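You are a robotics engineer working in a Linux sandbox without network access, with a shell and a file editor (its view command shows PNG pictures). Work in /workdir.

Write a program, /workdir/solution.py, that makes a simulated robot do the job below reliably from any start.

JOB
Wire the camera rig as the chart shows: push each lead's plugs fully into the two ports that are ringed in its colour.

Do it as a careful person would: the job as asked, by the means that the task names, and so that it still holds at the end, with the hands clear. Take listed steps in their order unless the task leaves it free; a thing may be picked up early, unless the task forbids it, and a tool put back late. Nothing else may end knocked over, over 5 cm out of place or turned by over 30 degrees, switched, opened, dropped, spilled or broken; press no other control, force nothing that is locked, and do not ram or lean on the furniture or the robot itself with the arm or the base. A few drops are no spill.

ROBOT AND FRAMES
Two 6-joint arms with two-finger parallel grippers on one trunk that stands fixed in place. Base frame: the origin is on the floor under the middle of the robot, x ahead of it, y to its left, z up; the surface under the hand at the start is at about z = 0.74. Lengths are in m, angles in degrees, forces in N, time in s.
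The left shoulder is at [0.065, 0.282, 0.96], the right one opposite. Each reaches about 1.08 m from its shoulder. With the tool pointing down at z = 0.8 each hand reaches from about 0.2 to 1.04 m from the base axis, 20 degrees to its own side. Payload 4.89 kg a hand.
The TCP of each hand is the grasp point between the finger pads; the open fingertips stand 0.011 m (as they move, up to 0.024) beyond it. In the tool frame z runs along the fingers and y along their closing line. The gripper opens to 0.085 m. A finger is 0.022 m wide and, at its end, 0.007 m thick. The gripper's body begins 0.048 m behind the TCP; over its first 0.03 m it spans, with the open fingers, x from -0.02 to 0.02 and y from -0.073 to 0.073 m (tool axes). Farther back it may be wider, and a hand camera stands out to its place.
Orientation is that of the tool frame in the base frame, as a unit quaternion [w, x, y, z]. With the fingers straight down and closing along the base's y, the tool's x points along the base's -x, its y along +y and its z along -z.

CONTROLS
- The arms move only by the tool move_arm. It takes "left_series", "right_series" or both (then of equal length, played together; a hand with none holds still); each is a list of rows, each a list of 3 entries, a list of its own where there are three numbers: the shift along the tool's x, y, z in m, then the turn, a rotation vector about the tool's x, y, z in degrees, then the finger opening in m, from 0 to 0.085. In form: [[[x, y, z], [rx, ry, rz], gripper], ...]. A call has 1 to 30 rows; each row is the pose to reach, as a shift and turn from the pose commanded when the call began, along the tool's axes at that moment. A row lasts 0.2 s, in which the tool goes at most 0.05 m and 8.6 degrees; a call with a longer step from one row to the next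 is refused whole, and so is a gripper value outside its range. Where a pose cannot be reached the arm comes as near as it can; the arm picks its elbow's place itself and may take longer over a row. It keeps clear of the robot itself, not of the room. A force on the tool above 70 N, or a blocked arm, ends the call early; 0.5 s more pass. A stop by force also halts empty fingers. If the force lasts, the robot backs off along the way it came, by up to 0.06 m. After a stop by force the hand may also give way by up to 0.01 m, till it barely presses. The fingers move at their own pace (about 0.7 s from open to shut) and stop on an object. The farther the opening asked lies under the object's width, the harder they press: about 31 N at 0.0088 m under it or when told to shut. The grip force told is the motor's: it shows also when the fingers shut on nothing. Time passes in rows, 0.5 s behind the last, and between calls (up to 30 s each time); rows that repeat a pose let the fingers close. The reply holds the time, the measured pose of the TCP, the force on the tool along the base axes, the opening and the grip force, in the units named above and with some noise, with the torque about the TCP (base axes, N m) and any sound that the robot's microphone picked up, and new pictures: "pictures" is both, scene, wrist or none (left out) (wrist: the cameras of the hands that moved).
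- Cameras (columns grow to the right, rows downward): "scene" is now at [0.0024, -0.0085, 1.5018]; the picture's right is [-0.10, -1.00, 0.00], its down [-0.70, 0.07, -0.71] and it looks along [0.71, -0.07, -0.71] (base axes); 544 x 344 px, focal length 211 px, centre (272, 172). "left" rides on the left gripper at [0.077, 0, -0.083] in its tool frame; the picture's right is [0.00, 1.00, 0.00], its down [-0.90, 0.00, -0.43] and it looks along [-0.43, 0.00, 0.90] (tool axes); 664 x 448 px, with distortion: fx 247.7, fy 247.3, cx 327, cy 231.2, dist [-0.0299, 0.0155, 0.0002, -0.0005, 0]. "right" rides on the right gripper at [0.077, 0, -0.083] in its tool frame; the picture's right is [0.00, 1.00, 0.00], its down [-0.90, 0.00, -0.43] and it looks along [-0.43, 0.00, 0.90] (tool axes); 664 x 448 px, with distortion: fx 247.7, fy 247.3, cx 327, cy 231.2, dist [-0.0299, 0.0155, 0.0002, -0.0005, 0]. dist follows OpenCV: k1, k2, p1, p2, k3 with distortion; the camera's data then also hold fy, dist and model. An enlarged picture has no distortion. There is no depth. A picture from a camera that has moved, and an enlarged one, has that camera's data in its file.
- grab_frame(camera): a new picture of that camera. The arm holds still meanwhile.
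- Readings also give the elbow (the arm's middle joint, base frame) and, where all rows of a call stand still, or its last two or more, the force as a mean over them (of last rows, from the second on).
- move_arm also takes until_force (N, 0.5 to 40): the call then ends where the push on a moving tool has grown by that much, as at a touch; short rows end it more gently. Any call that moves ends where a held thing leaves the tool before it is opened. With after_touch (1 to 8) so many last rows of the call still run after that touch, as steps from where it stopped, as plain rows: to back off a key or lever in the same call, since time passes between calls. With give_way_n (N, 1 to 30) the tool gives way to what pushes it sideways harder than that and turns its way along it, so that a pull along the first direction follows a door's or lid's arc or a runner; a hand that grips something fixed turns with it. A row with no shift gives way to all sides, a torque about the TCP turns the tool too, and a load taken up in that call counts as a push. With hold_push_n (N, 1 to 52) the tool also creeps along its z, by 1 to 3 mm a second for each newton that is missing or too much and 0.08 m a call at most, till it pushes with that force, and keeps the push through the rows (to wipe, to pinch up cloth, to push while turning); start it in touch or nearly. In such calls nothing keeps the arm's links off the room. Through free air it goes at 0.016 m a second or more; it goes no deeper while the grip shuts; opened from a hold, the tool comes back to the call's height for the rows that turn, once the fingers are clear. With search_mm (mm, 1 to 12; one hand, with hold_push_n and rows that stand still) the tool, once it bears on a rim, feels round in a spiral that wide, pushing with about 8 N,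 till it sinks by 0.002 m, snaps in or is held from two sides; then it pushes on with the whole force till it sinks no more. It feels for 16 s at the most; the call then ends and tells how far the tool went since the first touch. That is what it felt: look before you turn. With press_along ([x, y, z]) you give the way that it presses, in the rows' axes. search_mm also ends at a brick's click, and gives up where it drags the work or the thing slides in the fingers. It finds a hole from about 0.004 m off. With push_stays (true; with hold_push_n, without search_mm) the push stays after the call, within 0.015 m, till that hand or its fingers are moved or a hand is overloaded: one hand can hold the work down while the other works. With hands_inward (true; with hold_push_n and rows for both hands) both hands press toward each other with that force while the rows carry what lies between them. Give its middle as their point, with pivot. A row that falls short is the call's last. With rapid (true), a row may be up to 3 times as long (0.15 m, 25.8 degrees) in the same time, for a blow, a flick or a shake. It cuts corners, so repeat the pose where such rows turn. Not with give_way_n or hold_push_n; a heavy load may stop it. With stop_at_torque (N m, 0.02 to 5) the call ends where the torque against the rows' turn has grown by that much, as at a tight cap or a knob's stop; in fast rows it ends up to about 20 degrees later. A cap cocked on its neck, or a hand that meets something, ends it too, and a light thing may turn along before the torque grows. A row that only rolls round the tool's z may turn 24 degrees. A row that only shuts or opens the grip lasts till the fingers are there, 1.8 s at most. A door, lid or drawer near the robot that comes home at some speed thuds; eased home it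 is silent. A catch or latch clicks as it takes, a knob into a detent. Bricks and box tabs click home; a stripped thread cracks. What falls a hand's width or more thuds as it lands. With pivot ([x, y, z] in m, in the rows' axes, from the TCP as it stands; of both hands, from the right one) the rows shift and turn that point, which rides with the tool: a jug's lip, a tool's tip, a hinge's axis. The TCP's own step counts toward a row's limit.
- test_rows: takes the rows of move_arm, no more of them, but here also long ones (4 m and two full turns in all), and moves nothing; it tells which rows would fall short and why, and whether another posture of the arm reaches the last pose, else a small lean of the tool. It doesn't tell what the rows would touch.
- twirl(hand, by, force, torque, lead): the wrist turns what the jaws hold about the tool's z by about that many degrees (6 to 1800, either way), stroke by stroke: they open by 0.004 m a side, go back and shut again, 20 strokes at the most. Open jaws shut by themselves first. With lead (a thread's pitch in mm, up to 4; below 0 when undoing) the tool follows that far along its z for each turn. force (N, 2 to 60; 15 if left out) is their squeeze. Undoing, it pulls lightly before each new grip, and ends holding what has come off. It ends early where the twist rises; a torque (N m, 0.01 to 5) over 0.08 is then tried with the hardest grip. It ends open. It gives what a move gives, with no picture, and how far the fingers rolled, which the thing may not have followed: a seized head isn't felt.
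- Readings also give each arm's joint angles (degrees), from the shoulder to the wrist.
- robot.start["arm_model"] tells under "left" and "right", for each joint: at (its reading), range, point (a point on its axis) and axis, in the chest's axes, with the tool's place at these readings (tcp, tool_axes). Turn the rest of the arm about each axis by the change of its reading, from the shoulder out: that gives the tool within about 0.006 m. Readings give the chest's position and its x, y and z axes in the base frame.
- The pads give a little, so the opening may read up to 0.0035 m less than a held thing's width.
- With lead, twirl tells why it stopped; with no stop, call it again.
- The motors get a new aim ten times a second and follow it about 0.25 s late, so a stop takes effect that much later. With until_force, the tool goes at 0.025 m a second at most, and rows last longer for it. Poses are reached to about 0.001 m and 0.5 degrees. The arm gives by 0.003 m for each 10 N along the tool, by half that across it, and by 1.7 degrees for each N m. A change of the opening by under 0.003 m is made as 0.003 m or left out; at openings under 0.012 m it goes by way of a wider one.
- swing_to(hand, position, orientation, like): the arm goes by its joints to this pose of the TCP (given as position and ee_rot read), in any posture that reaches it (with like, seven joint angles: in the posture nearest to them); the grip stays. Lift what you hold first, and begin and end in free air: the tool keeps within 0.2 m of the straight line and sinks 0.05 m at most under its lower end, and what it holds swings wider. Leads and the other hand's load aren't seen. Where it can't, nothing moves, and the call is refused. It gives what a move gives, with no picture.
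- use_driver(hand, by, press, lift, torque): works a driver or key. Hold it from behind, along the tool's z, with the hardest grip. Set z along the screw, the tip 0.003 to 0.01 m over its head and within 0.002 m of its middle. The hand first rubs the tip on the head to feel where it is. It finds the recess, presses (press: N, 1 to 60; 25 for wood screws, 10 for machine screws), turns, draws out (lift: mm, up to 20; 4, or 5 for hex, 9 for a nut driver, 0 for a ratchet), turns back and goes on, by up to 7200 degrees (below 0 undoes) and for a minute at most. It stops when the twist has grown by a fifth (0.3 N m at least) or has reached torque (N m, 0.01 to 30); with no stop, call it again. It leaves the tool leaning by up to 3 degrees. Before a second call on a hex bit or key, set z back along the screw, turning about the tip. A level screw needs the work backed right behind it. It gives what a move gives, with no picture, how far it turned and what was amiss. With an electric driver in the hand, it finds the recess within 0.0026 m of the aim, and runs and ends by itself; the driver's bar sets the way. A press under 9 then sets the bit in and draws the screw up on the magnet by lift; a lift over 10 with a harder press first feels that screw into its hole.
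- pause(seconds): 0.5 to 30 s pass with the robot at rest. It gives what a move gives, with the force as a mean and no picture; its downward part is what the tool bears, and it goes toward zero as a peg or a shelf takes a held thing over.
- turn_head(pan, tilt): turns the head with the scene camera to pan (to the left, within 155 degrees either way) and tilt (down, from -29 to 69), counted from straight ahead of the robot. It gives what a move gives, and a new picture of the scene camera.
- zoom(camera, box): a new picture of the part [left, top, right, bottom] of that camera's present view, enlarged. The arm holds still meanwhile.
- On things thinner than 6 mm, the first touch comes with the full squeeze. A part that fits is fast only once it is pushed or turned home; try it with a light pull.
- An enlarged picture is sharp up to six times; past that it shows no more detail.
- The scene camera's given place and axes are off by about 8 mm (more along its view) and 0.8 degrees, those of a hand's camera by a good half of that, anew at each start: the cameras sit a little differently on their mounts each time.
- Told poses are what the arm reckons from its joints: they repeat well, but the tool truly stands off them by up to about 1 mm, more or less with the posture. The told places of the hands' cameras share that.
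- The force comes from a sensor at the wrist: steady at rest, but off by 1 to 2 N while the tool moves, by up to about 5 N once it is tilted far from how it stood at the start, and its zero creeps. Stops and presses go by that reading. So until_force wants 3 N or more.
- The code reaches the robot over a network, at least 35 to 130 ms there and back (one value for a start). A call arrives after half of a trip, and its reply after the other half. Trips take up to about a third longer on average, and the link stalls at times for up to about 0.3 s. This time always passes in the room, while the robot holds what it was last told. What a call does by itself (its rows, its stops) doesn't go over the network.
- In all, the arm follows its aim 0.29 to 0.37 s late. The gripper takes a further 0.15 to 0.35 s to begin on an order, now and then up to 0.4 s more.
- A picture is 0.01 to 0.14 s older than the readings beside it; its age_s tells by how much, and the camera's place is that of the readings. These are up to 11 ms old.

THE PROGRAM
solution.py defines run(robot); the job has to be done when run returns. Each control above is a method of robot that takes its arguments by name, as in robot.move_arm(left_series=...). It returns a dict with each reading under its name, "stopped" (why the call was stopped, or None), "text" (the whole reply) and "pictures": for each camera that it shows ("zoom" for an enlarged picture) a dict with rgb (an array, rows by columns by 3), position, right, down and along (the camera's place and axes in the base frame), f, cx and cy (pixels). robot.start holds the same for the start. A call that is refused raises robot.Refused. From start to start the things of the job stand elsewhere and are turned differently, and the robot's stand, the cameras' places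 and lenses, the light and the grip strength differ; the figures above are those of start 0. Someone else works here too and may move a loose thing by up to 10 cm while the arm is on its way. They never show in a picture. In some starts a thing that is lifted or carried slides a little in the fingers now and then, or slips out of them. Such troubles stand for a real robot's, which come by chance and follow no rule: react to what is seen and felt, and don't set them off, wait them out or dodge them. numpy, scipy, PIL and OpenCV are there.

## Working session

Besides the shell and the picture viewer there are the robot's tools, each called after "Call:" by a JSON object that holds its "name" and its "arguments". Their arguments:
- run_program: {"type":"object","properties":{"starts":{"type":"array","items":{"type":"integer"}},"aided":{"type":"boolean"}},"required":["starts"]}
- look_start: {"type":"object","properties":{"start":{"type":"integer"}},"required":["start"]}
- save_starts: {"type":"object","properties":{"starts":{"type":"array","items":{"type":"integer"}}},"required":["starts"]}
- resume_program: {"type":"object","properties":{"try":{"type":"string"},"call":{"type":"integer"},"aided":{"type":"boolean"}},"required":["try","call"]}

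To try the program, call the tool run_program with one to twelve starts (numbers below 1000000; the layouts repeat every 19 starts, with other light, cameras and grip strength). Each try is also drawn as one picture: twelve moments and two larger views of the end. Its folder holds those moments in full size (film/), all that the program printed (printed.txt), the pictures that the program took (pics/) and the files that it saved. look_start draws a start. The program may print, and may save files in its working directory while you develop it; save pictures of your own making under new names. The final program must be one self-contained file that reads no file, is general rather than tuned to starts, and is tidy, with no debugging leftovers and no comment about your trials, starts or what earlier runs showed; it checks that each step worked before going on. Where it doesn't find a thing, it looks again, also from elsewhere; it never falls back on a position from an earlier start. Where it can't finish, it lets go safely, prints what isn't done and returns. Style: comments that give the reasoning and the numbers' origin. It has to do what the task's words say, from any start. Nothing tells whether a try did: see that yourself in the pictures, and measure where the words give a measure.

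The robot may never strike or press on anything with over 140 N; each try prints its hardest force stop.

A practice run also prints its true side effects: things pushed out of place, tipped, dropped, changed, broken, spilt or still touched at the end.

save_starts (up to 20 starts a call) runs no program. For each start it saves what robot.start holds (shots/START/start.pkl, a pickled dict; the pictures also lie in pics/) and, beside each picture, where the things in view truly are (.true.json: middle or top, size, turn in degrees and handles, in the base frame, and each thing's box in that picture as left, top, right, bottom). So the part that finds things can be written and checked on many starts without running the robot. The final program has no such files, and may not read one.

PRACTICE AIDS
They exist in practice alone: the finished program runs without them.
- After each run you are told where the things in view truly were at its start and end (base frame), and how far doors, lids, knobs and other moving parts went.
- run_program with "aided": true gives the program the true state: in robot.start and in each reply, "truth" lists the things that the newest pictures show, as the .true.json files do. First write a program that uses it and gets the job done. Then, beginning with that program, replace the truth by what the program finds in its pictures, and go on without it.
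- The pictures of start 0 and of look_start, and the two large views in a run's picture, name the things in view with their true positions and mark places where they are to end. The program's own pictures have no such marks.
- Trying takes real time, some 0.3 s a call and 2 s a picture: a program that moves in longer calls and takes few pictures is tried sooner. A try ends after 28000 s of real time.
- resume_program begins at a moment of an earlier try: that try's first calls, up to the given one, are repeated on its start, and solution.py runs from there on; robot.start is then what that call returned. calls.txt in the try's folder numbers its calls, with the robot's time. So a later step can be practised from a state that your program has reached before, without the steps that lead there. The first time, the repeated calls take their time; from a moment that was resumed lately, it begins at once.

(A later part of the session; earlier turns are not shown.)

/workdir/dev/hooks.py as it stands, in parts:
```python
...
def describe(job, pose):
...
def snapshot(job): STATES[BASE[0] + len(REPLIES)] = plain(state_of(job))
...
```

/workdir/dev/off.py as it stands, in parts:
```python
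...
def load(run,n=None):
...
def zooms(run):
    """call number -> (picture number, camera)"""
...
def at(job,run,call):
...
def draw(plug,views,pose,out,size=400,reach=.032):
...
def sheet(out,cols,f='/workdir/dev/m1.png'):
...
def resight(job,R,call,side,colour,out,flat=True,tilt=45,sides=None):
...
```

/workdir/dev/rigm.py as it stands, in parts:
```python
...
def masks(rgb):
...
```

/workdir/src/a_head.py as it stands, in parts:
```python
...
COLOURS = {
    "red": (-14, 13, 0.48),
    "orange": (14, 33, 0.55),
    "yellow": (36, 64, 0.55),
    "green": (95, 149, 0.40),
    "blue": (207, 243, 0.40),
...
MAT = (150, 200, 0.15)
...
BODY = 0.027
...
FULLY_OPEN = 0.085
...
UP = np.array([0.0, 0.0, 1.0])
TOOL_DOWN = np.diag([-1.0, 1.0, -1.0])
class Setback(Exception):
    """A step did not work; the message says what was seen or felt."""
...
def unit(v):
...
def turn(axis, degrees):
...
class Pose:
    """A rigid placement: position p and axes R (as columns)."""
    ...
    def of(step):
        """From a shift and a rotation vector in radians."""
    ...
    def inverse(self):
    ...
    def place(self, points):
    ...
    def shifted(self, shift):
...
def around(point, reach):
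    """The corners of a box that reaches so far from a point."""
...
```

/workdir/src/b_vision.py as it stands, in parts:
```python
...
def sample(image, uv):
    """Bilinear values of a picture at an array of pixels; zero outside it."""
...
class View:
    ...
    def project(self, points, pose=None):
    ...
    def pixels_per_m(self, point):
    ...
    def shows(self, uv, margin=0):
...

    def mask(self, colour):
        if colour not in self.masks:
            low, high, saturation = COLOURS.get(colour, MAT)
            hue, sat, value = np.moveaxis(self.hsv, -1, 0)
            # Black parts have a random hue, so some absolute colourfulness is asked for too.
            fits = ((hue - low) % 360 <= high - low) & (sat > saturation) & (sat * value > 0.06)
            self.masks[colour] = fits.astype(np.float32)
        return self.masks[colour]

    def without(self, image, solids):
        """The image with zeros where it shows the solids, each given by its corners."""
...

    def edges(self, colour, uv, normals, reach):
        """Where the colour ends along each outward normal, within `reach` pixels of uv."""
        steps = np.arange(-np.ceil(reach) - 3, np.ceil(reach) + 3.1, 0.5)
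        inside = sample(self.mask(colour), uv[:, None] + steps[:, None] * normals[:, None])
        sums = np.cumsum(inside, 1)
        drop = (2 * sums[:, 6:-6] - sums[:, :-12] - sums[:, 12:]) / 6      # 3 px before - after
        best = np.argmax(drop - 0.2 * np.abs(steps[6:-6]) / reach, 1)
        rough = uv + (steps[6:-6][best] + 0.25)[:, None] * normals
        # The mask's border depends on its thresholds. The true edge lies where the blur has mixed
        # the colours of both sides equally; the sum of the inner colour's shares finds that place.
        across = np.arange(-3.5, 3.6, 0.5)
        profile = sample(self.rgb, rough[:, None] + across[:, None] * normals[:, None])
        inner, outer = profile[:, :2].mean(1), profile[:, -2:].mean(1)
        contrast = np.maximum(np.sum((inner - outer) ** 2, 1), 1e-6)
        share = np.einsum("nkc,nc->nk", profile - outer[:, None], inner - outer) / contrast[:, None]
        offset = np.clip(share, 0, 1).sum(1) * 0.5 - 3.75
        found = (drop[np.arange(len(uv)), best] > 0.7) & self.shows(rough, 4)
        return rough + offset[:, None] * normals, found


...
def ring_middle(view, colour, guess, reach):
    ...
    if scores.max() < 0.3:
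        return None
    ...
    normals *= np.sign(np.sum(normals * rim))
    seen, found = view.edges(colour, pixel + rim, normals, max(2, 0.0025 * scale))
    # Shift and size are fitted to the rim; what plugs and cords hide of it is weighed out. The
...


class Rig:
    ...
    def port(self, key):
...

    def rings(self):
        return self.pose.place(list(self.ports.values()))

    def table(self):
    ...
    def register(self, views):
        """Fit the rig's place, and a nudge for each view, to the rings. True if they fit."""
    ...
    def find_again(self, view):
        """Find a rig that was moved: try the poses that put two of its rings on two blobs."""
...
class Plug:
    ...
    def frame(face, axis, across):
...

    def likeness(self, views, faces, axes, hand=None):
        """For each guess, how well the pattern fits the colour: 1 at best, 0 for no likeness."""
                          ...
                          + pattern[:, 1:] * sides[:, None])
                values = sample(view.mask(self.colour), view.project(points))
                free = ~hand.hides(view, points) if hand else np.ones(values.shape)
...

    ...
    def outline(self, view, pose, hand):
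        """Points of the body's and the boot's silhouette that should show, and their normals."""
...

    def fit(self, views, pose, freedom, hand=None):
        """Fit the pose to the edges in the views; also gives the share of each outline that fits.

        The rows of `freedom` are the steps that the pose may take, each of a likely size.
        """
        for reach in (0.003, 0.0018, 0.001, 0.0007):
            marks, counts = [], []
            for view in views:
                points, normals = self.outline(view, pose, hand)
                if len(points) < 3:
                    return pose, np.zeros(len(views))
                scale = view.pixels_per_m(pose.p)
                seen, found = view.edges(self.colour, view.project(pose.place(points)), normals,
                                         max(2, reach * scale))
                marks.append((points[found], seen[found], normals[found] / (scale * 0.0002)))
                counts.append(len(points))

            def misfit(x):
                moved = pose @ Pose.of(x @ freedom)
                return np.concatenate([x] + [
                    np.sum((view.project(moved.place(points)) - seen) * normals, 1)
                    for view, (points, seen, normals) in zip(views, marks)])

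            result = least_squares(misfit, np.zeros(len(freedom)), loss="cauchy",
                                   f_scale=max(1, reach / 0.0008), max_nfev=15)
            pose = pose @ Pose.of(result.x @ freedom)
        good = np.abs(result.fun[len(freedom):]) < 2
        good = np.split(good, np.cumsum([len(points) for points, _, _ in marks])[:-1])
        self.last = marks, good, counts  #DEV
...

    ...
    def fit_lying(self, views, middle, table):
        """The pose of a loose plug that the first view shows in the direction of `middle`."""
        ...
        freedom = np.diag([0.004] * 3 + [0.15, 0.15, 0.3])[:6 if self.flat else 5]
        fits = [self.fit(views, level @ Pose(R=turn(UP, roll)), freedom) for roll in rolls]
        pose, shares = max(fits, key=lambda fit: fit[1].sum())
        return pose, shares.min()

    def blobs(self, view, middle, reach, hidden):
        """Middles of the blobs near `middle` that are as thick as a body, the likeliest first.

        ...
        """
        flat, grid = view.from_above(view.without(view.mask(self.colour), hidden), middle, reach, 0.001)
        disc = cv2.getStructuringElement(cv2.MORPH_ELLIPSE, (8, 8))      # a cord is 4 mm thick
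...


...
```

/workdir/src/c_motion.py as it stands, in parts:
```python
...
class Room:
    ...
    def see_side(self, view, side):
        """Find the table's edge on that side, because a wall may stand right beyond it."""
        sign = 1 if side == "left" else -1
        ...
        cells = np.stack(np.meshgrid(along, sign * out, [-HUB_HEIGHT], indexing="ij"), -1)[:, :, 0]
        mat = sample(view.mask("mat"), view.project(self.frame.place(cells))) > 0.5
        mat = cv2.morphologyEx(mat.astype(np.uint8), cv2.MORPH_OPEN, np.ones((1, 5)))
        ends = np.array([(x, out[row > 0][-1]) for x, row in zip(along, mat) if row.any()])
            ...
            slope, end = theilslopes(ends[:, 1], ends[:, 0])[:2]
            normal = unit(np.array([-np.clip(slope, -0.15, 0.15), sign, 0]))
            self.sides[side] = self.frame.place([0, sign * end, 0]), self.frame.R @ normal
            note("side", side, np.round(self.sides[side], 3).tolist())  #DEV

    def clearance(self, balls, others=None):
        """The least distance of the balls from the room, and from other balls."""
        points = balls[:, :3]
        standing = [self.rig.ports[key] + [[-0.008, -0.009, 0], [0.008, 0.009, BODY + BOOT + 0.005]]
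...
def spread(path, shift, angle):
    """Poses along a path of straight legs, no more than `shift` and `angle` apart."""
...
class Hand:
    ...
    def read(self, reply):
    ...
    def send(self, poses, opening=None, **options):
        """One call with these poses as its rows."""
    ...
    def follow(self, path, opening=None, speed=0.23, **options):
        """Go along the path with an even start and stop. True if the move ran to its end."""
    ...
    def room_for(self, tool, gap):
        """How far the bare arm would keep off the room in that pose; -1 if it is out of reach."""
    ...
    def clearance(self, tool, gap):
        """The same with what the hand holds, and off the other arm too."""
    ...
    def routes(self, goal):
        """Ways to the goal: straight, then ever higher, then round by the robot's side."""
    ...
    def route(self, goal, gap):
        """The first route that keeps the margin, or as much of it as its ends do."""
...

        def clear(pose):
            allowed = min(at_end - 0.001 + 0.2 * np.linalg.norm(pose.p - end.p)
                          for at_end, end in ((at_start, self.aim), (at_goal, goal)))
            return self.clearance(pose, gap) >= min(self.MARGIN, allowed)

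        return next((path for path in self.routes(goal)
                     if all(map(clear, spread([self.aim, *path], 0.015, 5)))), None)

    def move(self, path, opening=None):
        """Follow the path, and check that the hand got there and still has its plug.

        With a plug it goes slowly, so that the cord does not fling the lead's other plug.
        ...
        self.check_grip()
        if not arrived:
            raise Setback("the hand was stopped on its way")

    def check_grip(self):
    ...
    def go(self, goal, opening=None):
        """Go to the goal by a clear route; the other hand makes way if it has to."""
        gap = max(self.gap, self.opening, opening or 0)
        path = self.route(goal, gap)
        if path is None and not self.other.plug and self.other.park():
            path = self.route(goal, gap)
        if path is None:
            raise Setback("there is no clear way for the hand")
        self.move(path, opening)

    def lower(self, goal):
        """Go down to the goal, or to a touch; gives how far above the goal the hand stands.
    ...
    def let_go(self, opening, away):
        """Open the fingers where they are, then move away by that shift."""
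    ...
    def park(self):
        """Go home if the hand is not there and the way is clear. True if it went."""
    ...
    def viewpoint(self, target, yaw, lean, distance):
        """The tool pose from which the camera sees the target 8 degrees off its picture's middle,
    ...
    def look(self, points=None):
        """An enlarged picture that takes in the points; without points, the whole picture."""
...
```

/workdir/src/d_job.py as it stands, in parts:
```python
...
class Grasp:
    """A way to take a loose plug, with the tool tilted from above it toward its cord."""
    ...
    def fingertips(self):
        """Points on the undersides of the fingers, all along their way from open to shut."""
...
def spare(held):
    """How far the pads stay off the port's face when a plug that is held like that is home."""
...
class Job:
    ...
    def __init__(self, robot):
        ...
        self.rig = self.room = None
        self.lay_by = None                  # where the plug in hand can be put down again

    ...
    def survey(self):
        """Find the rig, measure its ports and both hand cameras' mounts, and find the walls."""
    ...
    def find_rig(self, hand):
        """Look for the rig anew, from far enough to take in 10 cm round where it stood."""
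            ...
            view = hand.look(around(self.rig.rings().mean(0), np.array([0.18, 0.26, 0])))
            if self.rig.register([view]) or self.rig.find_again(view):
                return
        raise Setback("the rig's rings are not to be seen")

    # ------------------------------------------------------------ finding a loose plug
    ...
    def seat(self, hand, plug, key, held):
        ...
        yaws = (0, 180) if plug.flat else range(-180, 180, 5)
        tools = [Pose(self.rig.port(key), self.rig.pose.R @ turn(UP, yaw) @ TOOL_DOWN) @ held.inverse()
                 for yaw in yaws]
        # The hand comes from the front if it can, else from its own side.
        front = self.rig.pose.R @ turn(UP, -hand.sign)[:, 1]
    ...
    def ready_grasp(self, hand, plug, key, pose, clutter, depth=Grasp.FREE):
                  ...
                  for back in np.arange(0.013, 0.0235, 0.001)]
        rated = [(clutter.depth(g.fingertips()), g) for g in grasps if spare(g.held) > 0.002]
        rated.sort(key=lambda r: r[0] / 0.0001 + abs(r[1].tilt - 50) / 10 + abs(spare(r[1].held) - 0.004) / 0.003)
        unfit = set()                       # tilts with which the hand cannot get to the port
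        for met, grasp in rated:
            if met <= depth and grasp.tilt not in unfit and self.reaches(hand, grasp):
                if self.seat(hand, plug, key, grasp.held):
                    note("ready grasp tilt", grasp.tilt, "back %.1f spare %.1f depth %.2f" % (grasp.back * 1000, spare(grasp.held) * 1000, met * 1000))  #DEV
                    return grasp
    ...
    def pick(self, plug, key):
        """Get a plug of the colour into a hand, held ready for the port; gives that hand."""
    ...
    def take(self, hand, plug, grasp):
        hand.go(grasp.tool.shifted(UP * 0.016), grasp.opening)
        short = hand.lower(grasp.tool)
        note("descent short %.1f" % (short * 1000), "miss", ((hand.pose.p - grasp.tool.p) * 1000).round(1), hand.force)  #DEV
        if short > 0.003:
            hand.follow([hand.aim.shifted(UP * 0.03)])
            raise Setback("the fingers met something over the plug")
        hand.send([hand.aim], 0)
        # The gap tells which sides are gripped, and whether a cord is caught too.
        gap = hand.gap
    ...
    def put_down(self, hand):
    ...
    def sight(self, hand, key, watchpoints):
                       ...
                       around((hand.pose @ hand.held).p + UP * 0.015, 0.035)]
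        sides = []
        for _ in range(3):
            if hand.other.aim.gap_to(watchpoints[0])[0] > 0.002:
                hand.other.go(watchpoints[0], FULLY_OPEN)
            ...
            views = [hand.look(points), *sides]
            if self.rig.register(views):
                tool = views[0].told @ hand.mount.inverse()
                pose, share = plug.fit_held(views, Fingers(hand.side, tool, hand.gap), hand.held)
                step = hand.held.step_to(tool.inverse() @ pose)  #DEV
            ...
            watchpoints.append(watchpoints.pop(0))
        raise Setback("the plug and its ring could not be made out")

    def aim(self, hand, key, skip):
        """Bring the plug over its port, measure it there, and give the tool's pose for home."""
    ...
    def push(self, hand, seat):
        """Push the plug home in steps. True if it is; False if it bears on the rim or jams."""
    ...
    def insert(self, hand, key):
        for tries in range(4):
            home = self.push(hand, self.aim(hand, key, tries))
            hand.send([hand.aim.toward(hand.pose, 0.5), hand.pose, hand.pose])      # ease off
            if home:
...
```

View /workdir/dev/m1.png

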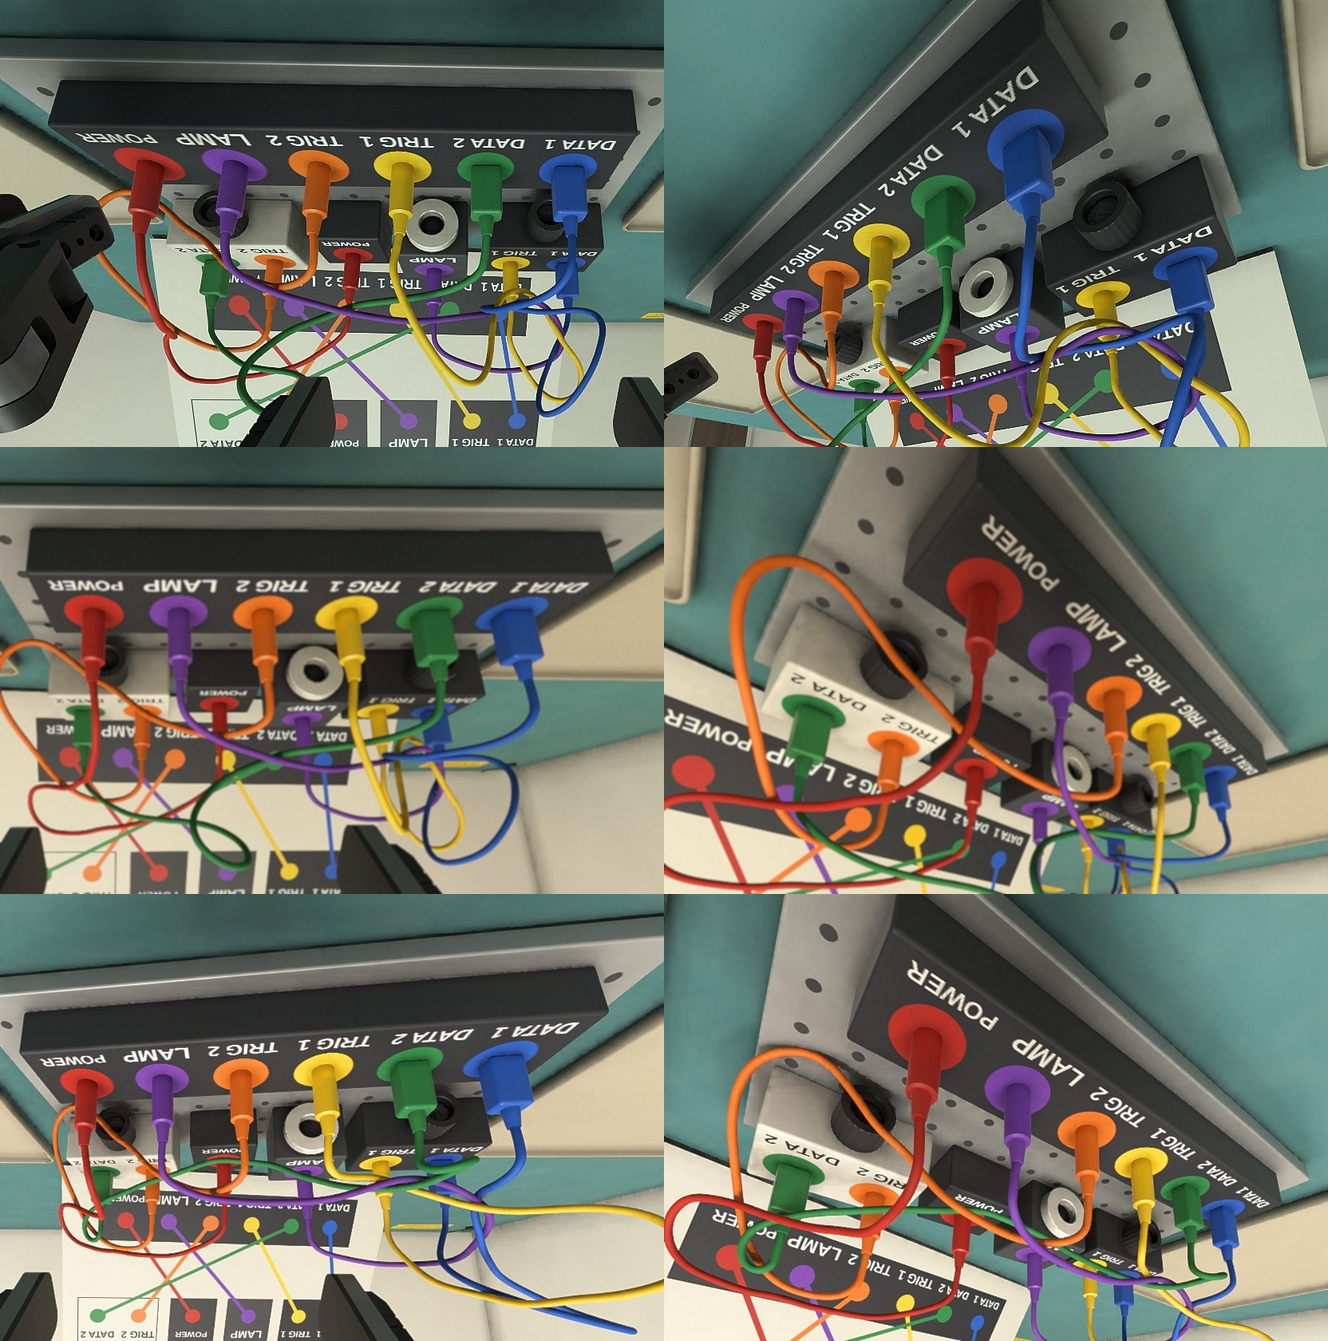

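```bash
cd /workdir && cat > dev/ed.py <<'EOF'
def edit(path,*pairs):
    s=open('/workdir/src/'+path).read()
    for a,b in zip(pairs[::2],pairs[1::2]):
        assert s.count(a)==1,(s.count(a),a)
        s=s.replace(a,b)
    open('/workdir/src/'+path,'w').write(s)
EOF
python3 - <<'EOF'
exec(open('/workdir/dev/ed.py').read())
edit('b_vision.py',
'''    def mask(self, colour):
        if colour not in self.masks:
            low, high, saturation = COLOURS.get(colour, MAT)
            hue, sat, value = np.moveaxis(self.hsv, -1, 0)
            # Black parts have a random hue, so some absolute colourfulness is asked for too.
            fits = ((hue - low) % 360 <= high - low) & (sat > saturation) & (sat * value > 0.06)
            self.masks[colour] = fits.astype(np.float32)
        return self.masks[colour]
''','''    def mask(self, colour, pale=False):
        """Where the picture has the colour; with `pale`, also at half its least saturation."""
        if (colour, pale) not in self.masks:
            low, high, saturation = COLOURS.get(colour, MAT)
            hue, sat, value = np.moveaxis(self.hsv, -1, 0)
            # Black parts have a random hue, so some absolute colourfulness is asked for too.
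            fits = ((hue - low) % 360 <= high - low) & (sat > saturation / (1 + pale)) & (sat * value > 0.06)
            self.masks[colour, pale] = fits.astype(np.float32)
        return self.masks[colour, pale]
''',
'''    def edges(self, colour, uv, normals, reach):
        """Where the colour ends along''','''    def edges(self, mask, uv, normals, reach):
        """Where the mask's colour ends along''',
"inside = sample(self.mask(colour), uv[:, None]","inside = sample(mask, uv[:, None]",
"view.edges(colour, pixel + rim,","view.edges(view.mask(colour), pixel + rim,",
'''    def fit(self, views, pose, freedom, hand=None):
        """Fit the pose to the edges in the views; also gives the share of each outline that fits.

        The rows of `freedom` are the steps that the pose may take, each of a likely size.
        """
        for reach in (0.003, 0.0018, 0.001, 0.0007):
            marks, counts = [], []
            for view in views:
                points, normals = self.outline(view, pose, hand)
                if len(points) < 3:
                    return pose, np.zeros(len(views))
                scale = view.pixels_per_m(pose.p)
                seen, found = view.edges(self.colour, view.project(pose.place(points)), normals,
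                                         max(2, reach * scale))
                marks.append((points[found], seen[found], normals[found] / (scale * 0.0002)))
                counts.append(len(points))

            def misfit(x):
                moved = pose @ Pose.of(x @ freedom)
                return np.concatenate([x] + [
                    np.sum((view.project(moved.place(points)) - seen) * normals, 1)
                    for view, (points, seen, normals) in zip(views, marks)])

            result = least_squares(misfit, np.zeros(len(freedom)), loss="cauchy",
                                   f_scale=max(1, reach / 0.0008), max_nfev=15)
            pose = pose @ Pose.of(result.x @ freedom)
        good = np.abs(result.fun[len(freedom):]) < 2
''','''    def fit(self, views, pose, freedom, hand=None, slack=0.0):
        """Fit the pose to the edges in the views; also gives the share of each outline that fits.

        The rows of `freedom` are the steps that the pose may take, each of a likely size. The
        first view may be off against the others by about `slack`.
        """
        slacks = np.r_[slack * views[0].pixels_per_m(pose.p), np.zeros(len(views) - 1)]
        shift = np.zeros(2)
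        for reach in (0.003, 0.0018, 0.001, 0.0007):
            marks, counts = [], []
            for view, off in zip(views, slacks):
                points, normals = self.outline(view, pose, hand)
                if len(points) < 3:
                    return pose, np.zeros(len(views))
                # A flat face that is seen at a grazing angle mirrors the room, and so is pale.
                mask, scale = view.mask(self.colour, self.flat and bool(hand)), view.pixels_per_m(pose.p)
                seen, found = view.edges(mask, view.project(pose.place(points)) + off * shift, normals,
                                         max(2, reach * scale))
                marks.append((points[found], seen[found], normals[found] / (scale * 0.0002)))
                counts.append(len(points))

            def misfit(x):
                moved = pose @ Pose.of(x[2:] @ freedom)
                return np.concatenate([x] + [
                    np.sum((view.project(moved.place(points)) + off * x[:2] - seen) * normals, 1)
                    for view, off, (points, seen, normals) in zip(views, slacks, marks)])

            result = least_squares(misfit, np.r_[shift, np.zeros(len(freedom))], loss="cauchy",
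                                   f_scale=max(1, reach / 0.0008), max_nfev=15)
            pose, shift = pose @ Pose.of(result.x[2:] @ freedom), result.x[:2]
        good = np.abs(result.fun[len(result.x):]) < 2
''',
'''        fits = [self.fit(views, level @ Pose(R=turn(UP, roll)), freedom) for roll in rolls]
''','''        slack = 0.0007 * (len(views) > 1)           # two postures of the arm agree to about that
        fits = [self.fit(views, level @ Pose(R=turn(UP, roll)), freedom, slack=slack) for roll in rolls]
''',
'''    def blobs(self, view, middle, reach, hidden):''','''    def fit_standing(self, view, home):
        """How far a plug stands out of its port, and the share of its outline that fits there."""
        heights = np.arange(0, self.tip, 0.001)
        scores = self.likeness([view], home.p + np.outer(heights, UP), np.tile(-UP, (len(heights), 1)))
        freedom = np.diag([0.0003, 0.0003, 0.004, 0.01, 0.01, 0.02])
        pose, shares = self.fit([view], home.shifted(heights[scores.argmax()] * UP), freedom)
        return pose.p[2] - home.p[2], shares[0]

    def blobs(self, view, middle, reach, hidden):''')
edit('c_motion.py',
'''        """Find the table's edge on that side, because a wall may stand right beyond it."""''',
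'''        """Find the table's edge on that side, and take it for a wall unless the floor shows there."""''',
'''        mat = sample(view.mask("mat"), view.project(self.frame.place(cells))) > 0.5
''','''        pixels = view.project(self.frame.place(cells))
        mat, light = sample(view.mask("mat"), pixels) > 0.5, sample(view.hsv, pixels)[..., 2]
''',
'''            normal = unit(np.array([-np.clip(slope, -0.15, 0.15), sign, 0]))
            self.sides[side] = self.frame.place([0, sign * end, 0]), self.frame.R @ normal
            note("side", side, np.round(self.sides[side], 3).tolist())  #DEV
''','''            normal = unit(np.array([-np.clip(slope, -0.15, 0.15), sign, 0]))
            beyond = light[(out > end + 0.04) & view.shows(pixels)]
            note("side", side, end, len(beyond), np.median(beyond) / np.median(light[mat > 0]))  #DEV
            # The floor is darker than the mat, and a wall lighter.
            if len(beyond) < 20 or np.median(beyond) > 0.9 * np.median(light[mat > 0]):
                self.sides[side] = self.frame.place([0, sign * end, 0]), self.frame.R @ normal
''',
'''        def clear(pose):
            allowed = min(at_end - 0.001 + 0.2 * np.linalg.norm(pose.p - end.p)
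                          for at_end, end in ((at_start, self.aim), (at_goal, goal)))
            return self.clearance(pose, gap) >= min(self.MARGIN, allowed)

        return next((path for path in self.routes(goal)
                     if all(map(clear, spread([self.aim, *path], 0.015, 5)))), None)
''','''        def clear(pose, gain):
            allowed = min(at_end - 0.001 + gain * np.linalg.norm(pose.p - end.p)
                          for at_end, end in ((at_start, self.aim), (at_goal, goal)))
            return self.clearance(pose, gap) >= min(self.MARGIN, allowed)

        return next((path for gain in (0.2, 0) for path in self.routes(goal)
                     if all(clear(pose, gain) for pose in spread([self.aim, *path], 0.015, 5))), None)
''',
'''        gap = max(self.gap, self.opening, opening or 0)
        path = self.route(goal, gap)
        if path is None and not self.other.plug and self.other.park():
            path = self.route(goal, gap)
        if path is None:
            raise Setback("there is no clear way for the hand")
        self.move(path, opening)
''','''        for first in (True, False):
            path = self.route(goal, max(self.gap, self.opening, opening or 0))
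            if path and self.move(path, opening):
                return
            if not (first and not self.other.plug and self.other.park()):
                raise Setback("the hand was stopped on its way" if path else "the hand has no clear way")
''',
'''        """Follow the path, and check that the hand got there and still has its plug.
''','''        """Follow the path, and check that the hand still has its plug. True if it got there.
''',
'''        if not arrived:
            raise Setback("the hand was stopped on its way")
''','''        return arrived
''')
edit('d_job.py',
'''        rated.sort(key=lambda r: r[0] / 0.0001 + abs(r[1].tilt - 50) / 10 + abs(spare(r[1].held) - 0.004) / 0.003)
''','''        rated.sort(key=lambda r: r[0] / 0.0001 + abs(r[1].tilt - 50) / 10 + abs(spare(r[1].held) - 0.005) / 0.003)
''',
'''                if self.seat(hand, plug, key, grasp.held):
''','''                # The cord may swivel the plug in the fingers by some 6 degrees, either way.
                if all(self.seat(hand, plug, key, Grasp(plug, pose, grasp.tilt + swivel, 0.024).held)
                       for swivel in (-6, 6)):
''',
"for g in grasps if spare(g.held) > 0.002]","for g in grasps if spare(g.held) > 0.003]",
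'''        short = hand.lower(grasp.tool)
        note("descent short %.1f" % (short * 1000), "miss", ((hand.pose.p - grasp.tool.p) * 1000).round(1), hand.force)  #DEV
        if short > 0.003:
            hand.follow([hand.aim.shifted(UP * 0.03)])
            raise Setback("the fingers met something over the plug")
        hand.send([hand.aim], 0)
''','''        # The plug's height is seen only to 2 mm or so, so the fingers feel for what it lies on.
        short = hand.lower(grasp.tool.shifted(-UP * 0.003)) - 0.003
        note("descent short %.1f" % (short * 1000), "miss", ((hand.pose.p - grasp.tool.p) * 1000).round(1), "z %.1f" % ((hand.pose.p[2] - grasp.tool.p[2] + grasp.fingertips()[:, 2].min() - self.rig.table()) * 1000), hand.force)  #DEV
        if short > 0.0035:
            hand.follow([hand.aim.shifted(UP * 0.03)])
            raise Setback("the fingers met something over the plug")
        hand.send([hand.aim.shifted(UP * 0.0012)])
        hand.send([hand.aim], 0)
''',
'''        sides = []
        for _ in range(3):
            if hand.other.aim''','''        sides, rings_seen = [], False
        for _ in range(3):
            if hand.other.aim''',
'''            if self.rig.register(views):
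                tool =''','''            if self.rig.register(views):
                rings_seen = True
                tool =''',
'''        raise Setback("the plug and its ring could not be made out")
''','''        if not rings_seen:
            self.rig_in_doubt = True
        raise Setback("the plug and its ring could not be made out")
''',
'''        self.lay_by = None                  # where''','''        self.rig_in_doubt = False
        self.lay_by = None                  # where''',
'''            if self.rig.register([view]) or self.rig.find_again(view):
                return
''','''            if self.rig.register([view]) or self.rig.find_again(view):
                self.rig_in_doubt = False
                return
''',
'''        for tries in range(4):
            home = self.push(hand, self.aim(hand, key, tries))
''','''        # The plug is least well seen in the pads' plane, so later tries are set off in that plane,
        # by what the tip's chamfer takes up.
        for tries, aside in enumerate((0, 0, 0.0012, -0.0012)):
            seat = self.aim(hand, key, tries)
            home = self.push(hand, seat.shifted(aside * np.cross(UP, seat.R[:, 1])))
''')
EOF
cat > src/e_run.py <<'EOF'

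    # ------------------------------------------------------------ checking

    def inspect(self):
        """Look at the plugs that were put in; gives how far each stands out, None if it is gone.

        Views from further sides are added till each plug has shown well in one.
        """
        sightings = {key: [] for key in self.rig.plugged}
        for (yaw, lean, x, y), hand in itertools.product(
                ((0, 50, 0.06, 0.07), (45, 45, 0.07, 0.06), (85, 50, 0.11, 0.08), (-25, 40, 0.11, 0.06),
                 (20, 62, 0.11, 0.03)), self.hands):
            unsure = [key for key, seen in sightings.items() if not any(abs(out) < 0.0012 for out in seen)]
            target = self.rig.pose.place([x, hand.sign * y, 0.02])
            pose = hand.viewpoint(target, -hand.sign * yaw, lean, 0.28)
            if not unsure or hand.room_for(pose, FULLY_OPEN) < 0.03:
                continue
            hand.other.park()
            hand.go(pose, FULLY_OPEN)
            view = hand.look(around(target, np.array([0.07, 0.09, 0.02])))
            if self.rig.register([view]):
                for key in unsure:
                    out, share = self.plugs[key[0]].fit_standing(view, self.rig.home(key))
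                    note("standing", key, "out %.1f share %.2f" % (out * 1000, share))  #DEV
                    sightings[key] += [out] * int(share > 0.4)
        return {key: min(seen, key=abs, default=None) for key, seen in sightings.items()}

    # ------------------------------------------------------------ the whole job

    def order(self):
        """The ports in the order in which they are wired.

        Devices go from the inside out on each side, so that no cord is dragged over a lead that
        is still to come. On the hub the flat plugs go first: they fit only two ways round, so the
        hand may have to come from the side, over ports that are still empty. The inner one leads,
        while no other cord hides it from the side, and the round ones follow from that end.
        """
        across = {key: port[1] for key, port in self.rig.ports.items()}
        devices = [key for key in across if key[1] == "device"]
        flat = [key for key in across if key[1] == "hub" and self.plugs[key[0]].flat]
        others = [key for key in across if key not in devices + flat]
        return (sorted(devices, key=lambda key: (across[key] < 0, abs(across[key]))),
                sorted(flat, key=lambda key: abs(across[key]))
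                + sorted(others, key=lambda key: abs(across[key] - across[flat[0]])))

    def wire(self, key):
        """One try at one port."""
        try:
            if self.rig_in_doubt:
                self.find_rig(self.hands[0])
            self.insert(self.pick(self.plugs[key[0]], key), key)
            note("DONE", key); snapshot(self)  #DEV
        except Setback as setback:
            print(f"{key[0]} plug for the {key[1]}: {setback}")
            note("SETBACK", key, setback)  #DEV
            self.free_hands()
            snapshot(self)  #DEV

    def free_hands(self):
        """Put down what a hand holds; if that fails, let it go where it is."""
        for hand in self.hands:
            try:
                if hand.plug:
                    self.put_down(hand)
            except Setback as setback:
                note("SETBACK in put_down", setback)  #DEV
                hand.let_go(hand.gap + 0.012, UP * 0.03)

    def work(self):
        if self.rig is None:  #DEV
            self.survey(); snapshot(self)  #DEV
        for row in self.order():
            for tries in (4, 2):
                for key in row:
                    for _ in range(tries):
                        if key not in self.rig.plugged:
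                            self.wire(key)
EOF
python3 - <<'EOF'
exec(open('/workdir/dev/ed.py').read())
edit('b_vision.py','''    def rings(self):
''','''    def home(self, key, yaw=0):
        """The pose of a plug that is home in the port, turned by `yaw` about its axis."""
        return Pose(self.port(key), self.pose.R @ turn(UP, yaw) @ TOOL_DOWN)

    def rings(self):
''')
edit('d_job.py','''        tools = [Pose(self.rig.port(key), self.rig.pose.R @ turn(UP, yaw) @ TOOL_DOWN) @ held.inverse()
                 for yaw in yaws]
''','''        tools = [self.rig.home(key, yaw) @ held.inverse() for yaw in yaws]
''')
EOF
cat > dev/t8.py <<'EOF'
exec(open('/workdir/dev/off.py').read())
N=note; note=lambda *a:None
out=[]
for R,calls in (((11,11),(357,367)),((11,5),(222,232))):
    job=load(R,calls[0])
    for c in calls: resight(job,R,c,'right','green',out)
# lying fits
for R,c,a,b,p in (((11,2),'yellow',54,56,[0.6997,0.3531,0.751]),((11,2),'green',153,155,[0.705,-0.3439,0.7511]),((11,5),'green',143,145,[0.6569,-0.3317,0.76]),((11,5),'green',149,151,[0.6577,-0.3332,0.7509]),((11,5),'purple',297,299,[0.7022,0.2915,0.7512])):
    job=load(R,a); vs=[at(job,R,a),at(job,R,b)]; t=time.time(); pose,sh=job.plugs[c].fit_lying(vs,np.array(p),job.rig.table()); print(c,describe(job,pose),sh,time.time()-t); draw(job.plugs[c],vs,pose,out)
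sheet(out[8:],5)
note=N
for s in (0,2,5,11):
    R=(11,s); job=load(R); z=zooms(R); first=[c for c in sorted(z) if c>19][:3]
    for c in first[(s==2):][:2]:
        v=at(job,R,c); job.room.see_side(v,v.camera)
    note=lambda *a:None
    for c in sorted(z)[-4:]:
        v=at(job,R,c); ok=job.rig.register([v])
        print(s,c,ok,' '.join('%s%s %+.1f/%.1f'%(k[0][0],k[1][0],*(np.array(job.plugs[k[0]].fit_standing(v,job.rig.home(k)))*[1000,1])) for k in job.rig.ports))
    note=N
EOF
python3 dev/t8.py
```

```text
357 share 0.67 tip in tool [14.59  0.15 38.11] angle 39.4 spare 3.0
367 share 0.43 tip in tool [13.29 -0.1  39.45] angle 43.6 spare 3.7
222 share 0.80 tip in tool [15.4   0.5  36.47] angle 36.7 spare 2.3
232 share 0.73 tip in tool [14.56  0.15 37.28] angle 38.0 spare 2.3
yellow mid [0.699  0.3524 0.7512] rig [-54. 304.] tail 4 pitch -1 roll 0 0.9761904761904762 0.16841506958007812
green mid [ 0.7035 -0.3444  0.7484] rig [ -29. -392.] tail 0 pitch -1 roll 2 0.9375 0.2955803871154785
green mid [ 0.6493 -0.3343  0.7367] rig [ -54. -389.] tail -3 pitch 5 roll 15 0.7096774193548387 0.3223087787628174
green mid [ 0.6516 -0.3336  0.736 ] rig [ -52. -389.] tail -2 pitch 4 roll 14 0.7127659574468085 0.45247769355773926
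purple mid [0.7022 0.2906 0.7505] rig [ -1. 236.] tail -31 pitch -6 roll 0 0.9882352941176471 0.1551074981689453
   0.0 #329 side left 0.5991111111111114 429 1.4442891
   0.0 #329 side right 0.5836800000000003 407 0.69370544
0 321 True rh +0.4/0.6 rd +0.5/0.6 oh +0.5/0.6 od -2.9/0.4 yh +0.1/0.6 yd +0.9/0.4 gh +0.8/0.6 gd +0.5/0.5 bh +0.8/0.7 bd +0.6/0.6 ph +0.8/0.6 pd +0.9/0.4
0 323 True rh -0.1/0.7 rd -0.2/0.5 oh +0.5/0.6 od +0.4/0.2 yh +0.0/0.5 yd +0.4/0.3 gh -0.3/0.6 gd -2.9/0.3 bh +0.2/0.5 bd +0.7/0.5 ph +0.2/0.5 pd +0.1/0.3
0 326 True rh +1.4/0.6 rd +0.7/0.4 oh +1.4/0.5 od -2.5/0.4 yh +0.5/0.5 yd -0.6/0.4 gh +1.0/0.6 gd -3.0/0.4 bh +0.3/0.7 bd +9.1/0.3 ph +0.2/0.6 pd +11.3/0.3
0 328 True rh -0.2/0.5 rd +2.0/0.4 oh +0.0/0.5 od -0.4/0.5 yh +0.0/0.6 yd -0.3/0.2 gh +0.8/0.5 gd +0.3/0.4 bh +0.3/0.7 bd +6.1/0.3 ph +0.0/0.5 pd -5.0/0.4
   0.0 #325 side left 0.6153846153846158 268 1.5335336
2 317 True rh +0.6/0.6 rd +0.7/0.7 oh +0.5/0.6 od -2.7/0.4 yh -0.0/0.6 yd +0.4/0.7 gh +5.4/0.1 gd +7.0/0.0 bh +0.7/0.7 bd -0.2/0.6 ph +0.7/0.6 pd -4.1/0.4
2 319 True rh -0.1/0.7 rd -4.9/0.4 oh +0.0/0.6 od -1.3/0.6 yh +0.0/0.5 yd -6.0/0.2 gh +3.2/0.0 gd +8.0/0.0 bh -0.2/0.5 bd +0.5/0.6 ph +0.0/0.5 pd +0.4/0.5
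2 322 True rh +1.2/0.6 rd +1.2/0.3 oh +1.2/0.5 od -2.8/0.4 yh +0.6/0.6 yd +0.8/0.6 gh +4.6/0.1 gd +8.0/0.0 bh +0.2/0.6 bd +0.3/0.7 ph +0.2/0.6 pd -4.5/0.3
2 324 True rh +0.0/0.5 rd -1.2/0.6 oh -0.0/0.6 od -0.6/0.6 yh +0.2/0.6 yd -0.2/0.5 gh +6.9/0.0 gd +4.9/0.2 bh +0.1/0.6 bd -4.3/0.4 ph -0.4/0.5 pd -1.0/0.7
   0.0 #360 side left 0.6107692307692311 228 1.4399902
   0.0 #360 side right 0.5760000000000003 408 0.6385365
5 352 True rh -0.5/0.6 rd +1.0/0.6 oh +0.5/0.6 od -2.9/0.6 yh +0.1/0.5 yd +0.7/0.6 gh +0.7/0.7 gd -2.2/0.3 bh +1.0/0.7 bd +0.8/0.6 ph +0.9/0.6 pd -4.5/0.4
5 354 True rh -0.6/0.6 rd -0.5/0.5 oh -0.2/0.6 od +8.2/0.4 yh -0.5/0.5 yd -0.5/0.6 gh -0.7/0.6 gd -3.1/0.4 bh -0.4/0.5 bd +0.4/0.5 ph +0.1/0.5 pd -0.2/0.6
5 357 True rh +0.2/0.6 rd -6.0/0.3 oh +0.6/0.6 od -3.3/0.6 yh +0.0/0.6 yd +0.3/0.5 gh +1.0/0.7 gd -3.0/0.3 bh +0.1/0.6 bd +0.7/0.6 ph +0.1/0.5 pd +8.8/0.4
5 359 True rh -0.7/0.4 rd -0.2/0.6 oh +0.1/0.6 od +10.4/0.4 yh -0.1/0.6 yd -0.5/0.4 gh +1.0/0.5 gd +0.1/0.5 bh +0.4/0.6 bd +2.6/0.3 ph +0.0/0.4 pd -0.7/0.4
   0.0 #390 side left 0.6240000000000003 88 1.5491315
   0.0 #390 side right 0.5702857142857145 641 0.7308758
11 382 True rh -0.3/0.6 rd +5.9/0.6 oh +0.7/0.6 od +9.8/0.2 yh +0.9/0.6 yd +4.1/0.3 gh +0.2/0.5 gd -0.1/0.4 bh +1.4/0.6 bd -0.1/0.6 ph +1.4/0.5 pd +10.2/0.3
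11 384 True rh -1.6/0.4 rd -1.8/0.5 oh -0.1/0.5 od -0.3/0.7 yh -0.0/0.5 yd +0.2/0.4 gh -0.4/0.5 gd +0.8/0.6 bh -0.7/0.5 bd +0.9/0.5 ph +0.2/0.5 pd -3.3/0.7
11 387 True rh +0.1/0.6 rd +3.3/0.4 oh +0.4/0.6 od -1.7/0.4 yh +0.3/0.6 yd -3.3/0.3 gh +0.7/0.6 gd -2.8/0.3 bh -0.1/0.7 bd -4.2/0.2 ph -0.1/0.6 pd +8.4/0.4
11 389 True rh -0.4/0.5 rd -0.5/0.7 oh -0.3/0.6 od +14.5/0.3 yh +0.4/0.6 yd -0.9/0.5 gh +1.1/0.6 gd +6.1/0.4 bh +0.7/0.7 bd +7.9/0.5 ph -0.0/0.5 pd +0.1/0.7
```

View /workdir/dev/m1.png

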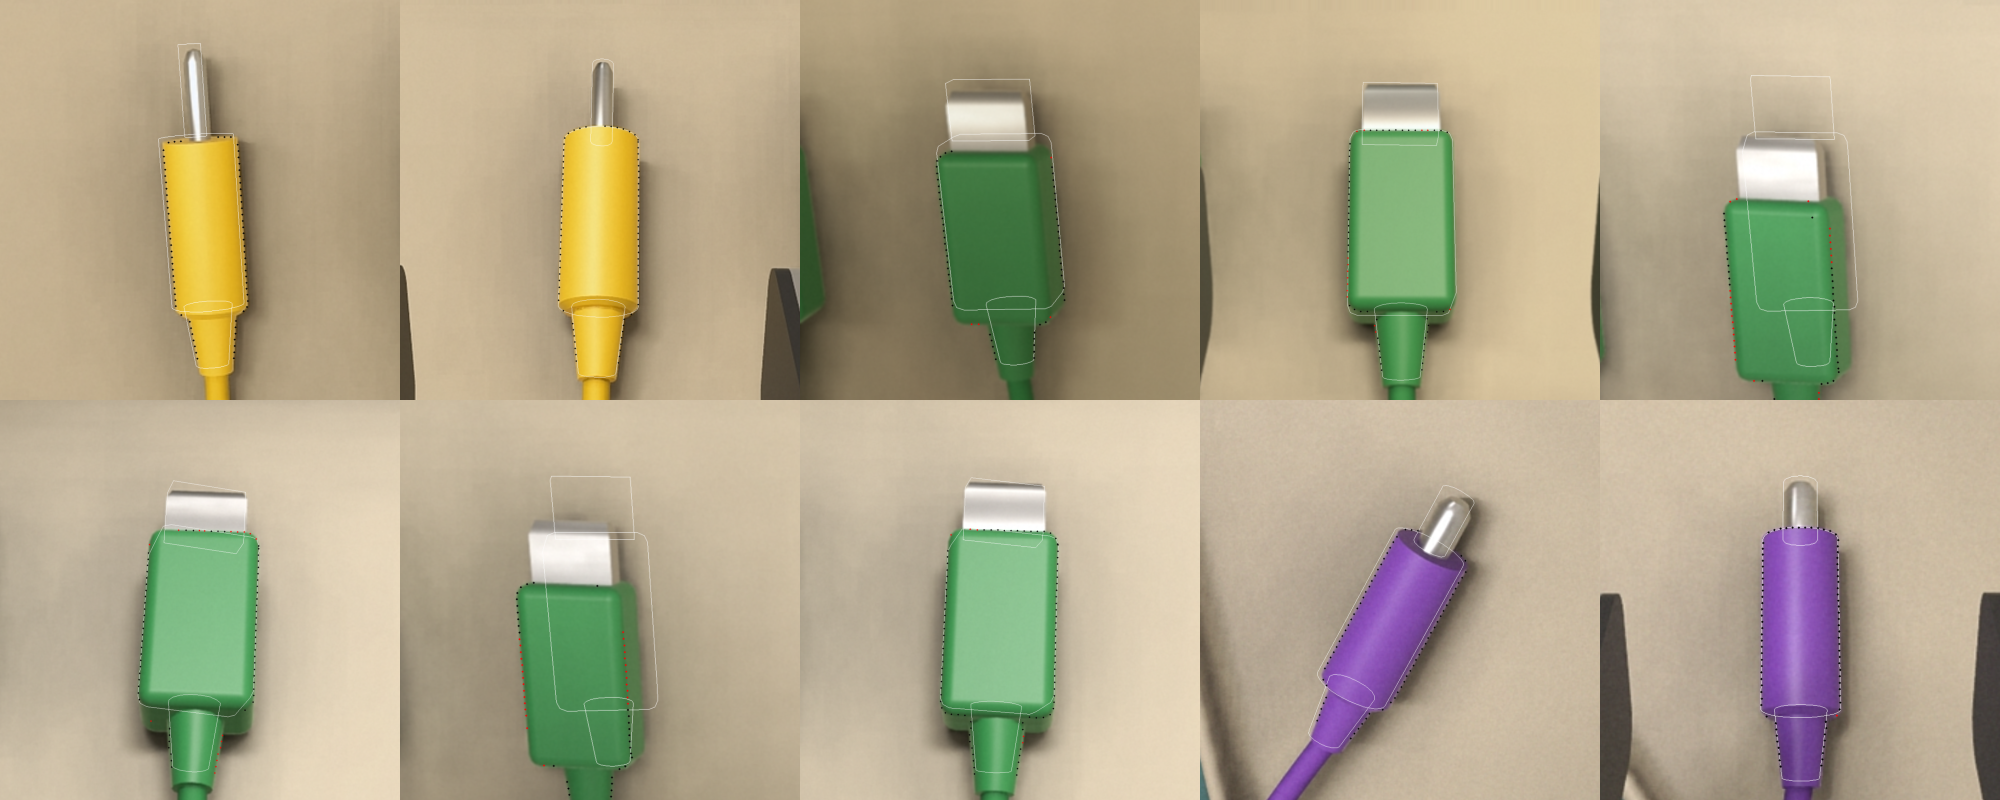

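```bash
cd /workdir && python3 - <<'EOF'
exec(open('/workdir/dev/ed.py').read())
edit('b_vision.py',
'''                # A flat face that is seen at a grazing angle mirrors the room, and so is pale.
                mask, scale = view.mask(self.colour, self.flat and bool(hand)), view.pixels_per_m(pose.p)
                seen, found = view.edges(mask, view.project(pose.place(points)) + off * shift, normals,
                                         max(2, reach * scale))
''','''                scale = view.pixels_per_m(pose.p)
                seen, found = view.edges(self.mask(view), view.project(pose.place(points)) + off * shift,
                                         normals, max(2, reach * scale))
''',
'''            def misfit(x):
                moved = pose @ Pose.of(x[2:] @ freedom)
                return np.concatenate([x] + [
                    np.sum((view.project(moved.place(points)) + off * x[:2] - seen) * normals, 1)
                    for view, off, (points, seen, normals) in zip(views, slacks, marks)])

            result = least_squares(misfit, np.r_[shift, np.zeros(len(freedom))], loss="cauchy",
                                   f_scale=max(1, reach / 0.0008), max_nfev=15)
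            pose, shift = pose @ Pose.of(result.x[2:] @ freedom), result.x[:2]
        good = np.abs(result.fun[len(result.x):]) < 2
''','''            def errors(x):
                moved = pose @ Pose.of(x[2:] @ freedom)
                return np.concatenate([
                    np.sum((view.project(moved.place(points)) + off * x[:2] - seen) * normals, 1)
                    for view, off, (points, seen, normals) in zip(views, slacks, marks)])

            def misfit(x):                  # Cauchy's loss, so that false edges count for little
                size = max(1, reach / 0.0008)
                scaled = errors(x) / size
                return np.r_[x[:2] * 2, x[2:], size * np.sign(scaled) * np.sqrt(np.log1p(scaled ** 2))]

            x = least_squares(misfit, np.r_[shift, np.zeros(len(freedom))], max_nfev=15).x
            good = np.abs(errors(x)) < 2
            pose, shift = pose @ Pose.of(x[2:] @ freedom), x[:2]
''',
'''    def likeness(self, views, faces, axes, hand=None):''','''    def mask(self, view):
        """Where a view has this colour. A flat face may mirror a lamp, and is then pale all over."""
        return view.mask(self.colour, pale=self.flat)

    def likeness(self, views, faces, axes, hand=None):''',
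"values = sample(view.mask(self.colour), view.project(points))","values = sample(self.mask(view), view.project(points))",
"view.without(view.mask(self.colour), hidden)","view.without(self.mask(view), hidden)",
'''    def fit_standing(self, view, home):
        """How far a plug stands out of its port, and the share of its outline that fits there."""
        heights = np.arange(0, self.tip, 0.001)
        scores = self.likeness([view], home.p + np.outer(heights, UP), np.tile(-UP, (len(heights), 1)))
        freedom = np.diag([0.0003, 0.0003, 0.004, 0.01, 0.01, 0.02])
        pose, shares = self.fit([view], home.shifted(heights[scores.argmax()] * UP), freedom)
        return pose.p[2] - home.p[2], shares[0]
''','''    def fit_standing(self, views, home):
        """How far a plug stands out of its port, and how many outlines' worth of edges say so."""
        views = [view for view in views if view.shows(view.project(home.p + UP * BODY), 20)]
        if not views:
            return 0, 0
        freedom = np.diag([0.0001, 0.0001, 0.002, 0.003, 0.003, 0.01])
        fits = [self.fit(views, home.shifted(UP * out), freedom) for out in np.arange(0, self.tip, 0.003)]
        pose, shares = max(fits, key=lambda fit: fit[1].sum())
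        return pose.p[2] - home.p[2], shares.sum()
''')
EOF
python3 - <<'EOF'
s=open('/workdir/dev/t8.py').read()
s=s[:s.index('note=N')]+'''
for s in (0,2,5,11):
    R=(11,s); job=load(R); z=zooms(R); vs=[at(job,R,c) for c in sorted(z)[-4:]]; ok=[job.rig.register([v]) for v in vs]
    for dz in (0,-0.003):
      t=time.time(); print(s,' '.join('%s%s %+.1f/%.1f'%(k[0][0],k[1][0],*(np.array(job.plugs[k[0]].fit_standing(vs,job.rig.home(k).shifted(UP*dz)))*[1000,1])) for k in job.rig.ports),round(time.time()-t))
'''
open('/workdir/dev/t8.py','w').write(s)
EOF
python3 dev/t8.py
```

```text
357 share 0.73 tip in tool [14.57  0.15 38.13] angle 39.5 spare 3.1
367 share 0.43 tip in tool [13.29 -0.1  39.44] angle 43.7 spare 3.7
222 share 0.80 tip in tool [15.4   0.5  36.47] angle 36.7 spare 2.3
232 share 0.74 tip in tool [14.56  0.15 37.28] angle 38.0 spare 2.3
yellow mid [0.6992 0.3525 0.7517] rig [-54. 304.] tail 4 pitch -2 roll 0 0.9759036144578314 0.15442800521850586
green mid [ 0.704  -0.3444  0.7497] rig [ -29. -392.] tail 0 pitch -1 roll 2 0.9166666666666666 0.307145357131958
green mid [ 0.6574 -0.3338  0.7503] rig [ -46. -389.] tail -2 pitch -0 roll 1 0.9456521739130435 0.313063383102417
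green mid [ 0.6573 -0.3335  0.7501] rig [ -46. -388.] tail -2 pitch -1 roll 1 0.9042553191489362 0.33330321311950684
purple mid [0.7021 0.2907 0.7503] rig [ -1. 236.] tail -31 pitch -6 roll 0 0.9764705882352941 0.15566229820251465
0 rh +0.2/1.8 rd -0.2/1.7 oh +0.4/1.9 od +0.6/1.6 yh +0.1/1.9 yd +0.9/1.1 gh +1.1/1.9 gd +1.1/1.3 bh +0.8/1.9 bd +0.7/1.5 ph +0.2/1.8 pd +0.4/1.4 4
0 rh +3.2/1.8 rd +2.8/1.7 oh +3.3/1.8 od +3.6/1.6 yh +3.1/1.9 yd +3.9/1.1 gh +4.1/1.9 gd +4.0/1.2 bh +3.8/1.9 bd +3.7/1.5 ph +3.2/1.8 pd +3.4/1.4 4
2 rh +0.5/1.8 rd -0.1/1.6 oh +0.2/1.5 od -2.2/1.6 yh +0.5/1.8 yd +0.6/1.4 gh +5.2/0.3 gd -3.4/0.3 bh +0.6/1.7 bd +0.6/1.7 ph +0.4/1.6 pd +0.8/1.8 3
2 rh +3.5/1.8 rd +2.9/1.6 oh +3.2/1.5 od +0.8/1.6 yh +3.5/1.8 yd +3.6/1.4 gh +8.3/0.3 gd -0.4/0.3 bh +3.6/1.7 bd +3.6/1.7 ph +3.4/1.6 pd +3.8/1.8 4
5 rh -0.2/1.6 rd +0.2/1.7 oh +0.2/2.1 od +0.2/1.6 yh -0.0/2.0 yd -0.1/2.2 gh +0.9/2.3 gd +0.7/1.2 bh +0.8/2.1 bd +0.8/1.5 ph +0.1/1.9 pd -0.0/1.7 4
5 rh +2.8/1.6 rd +3.2/1.7 oh +3.2/2.1 od +3.2/1.6 yh +3.0/2.0 yd +2.9/2.2 gh +3.9/2.3 gd +3.7/1.1 bh +3.8/2.1 bd +3.7/1.5 ph +3.1/2.0 pd +3.0/1.7 4
11 rh -0.5/1.6 rd +0.1/1.6 oh +0.1/1.5 od +0.3/1.2 yh +0.7/1.6 yd +3.2/0.9 gh +1.0/1.4 gd +0.8/1.4 bh +0.7/1.5 bd +1.1/1.2 ph +0.6/1.4 pd +0.2/1.3 5
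11 rh +2.5/1.6 rd +3.1/1.6 oh +3.1/1.5 od +3.3/1.2 yh +3.7/1.6 yd +6.2/0.9 gh +4.0/1.4 gd +3.8/1.4 bh +3.7/1.5 bd +4.1/1.2 ph +3.6/1.4 pd +3.2/1.3 5
```

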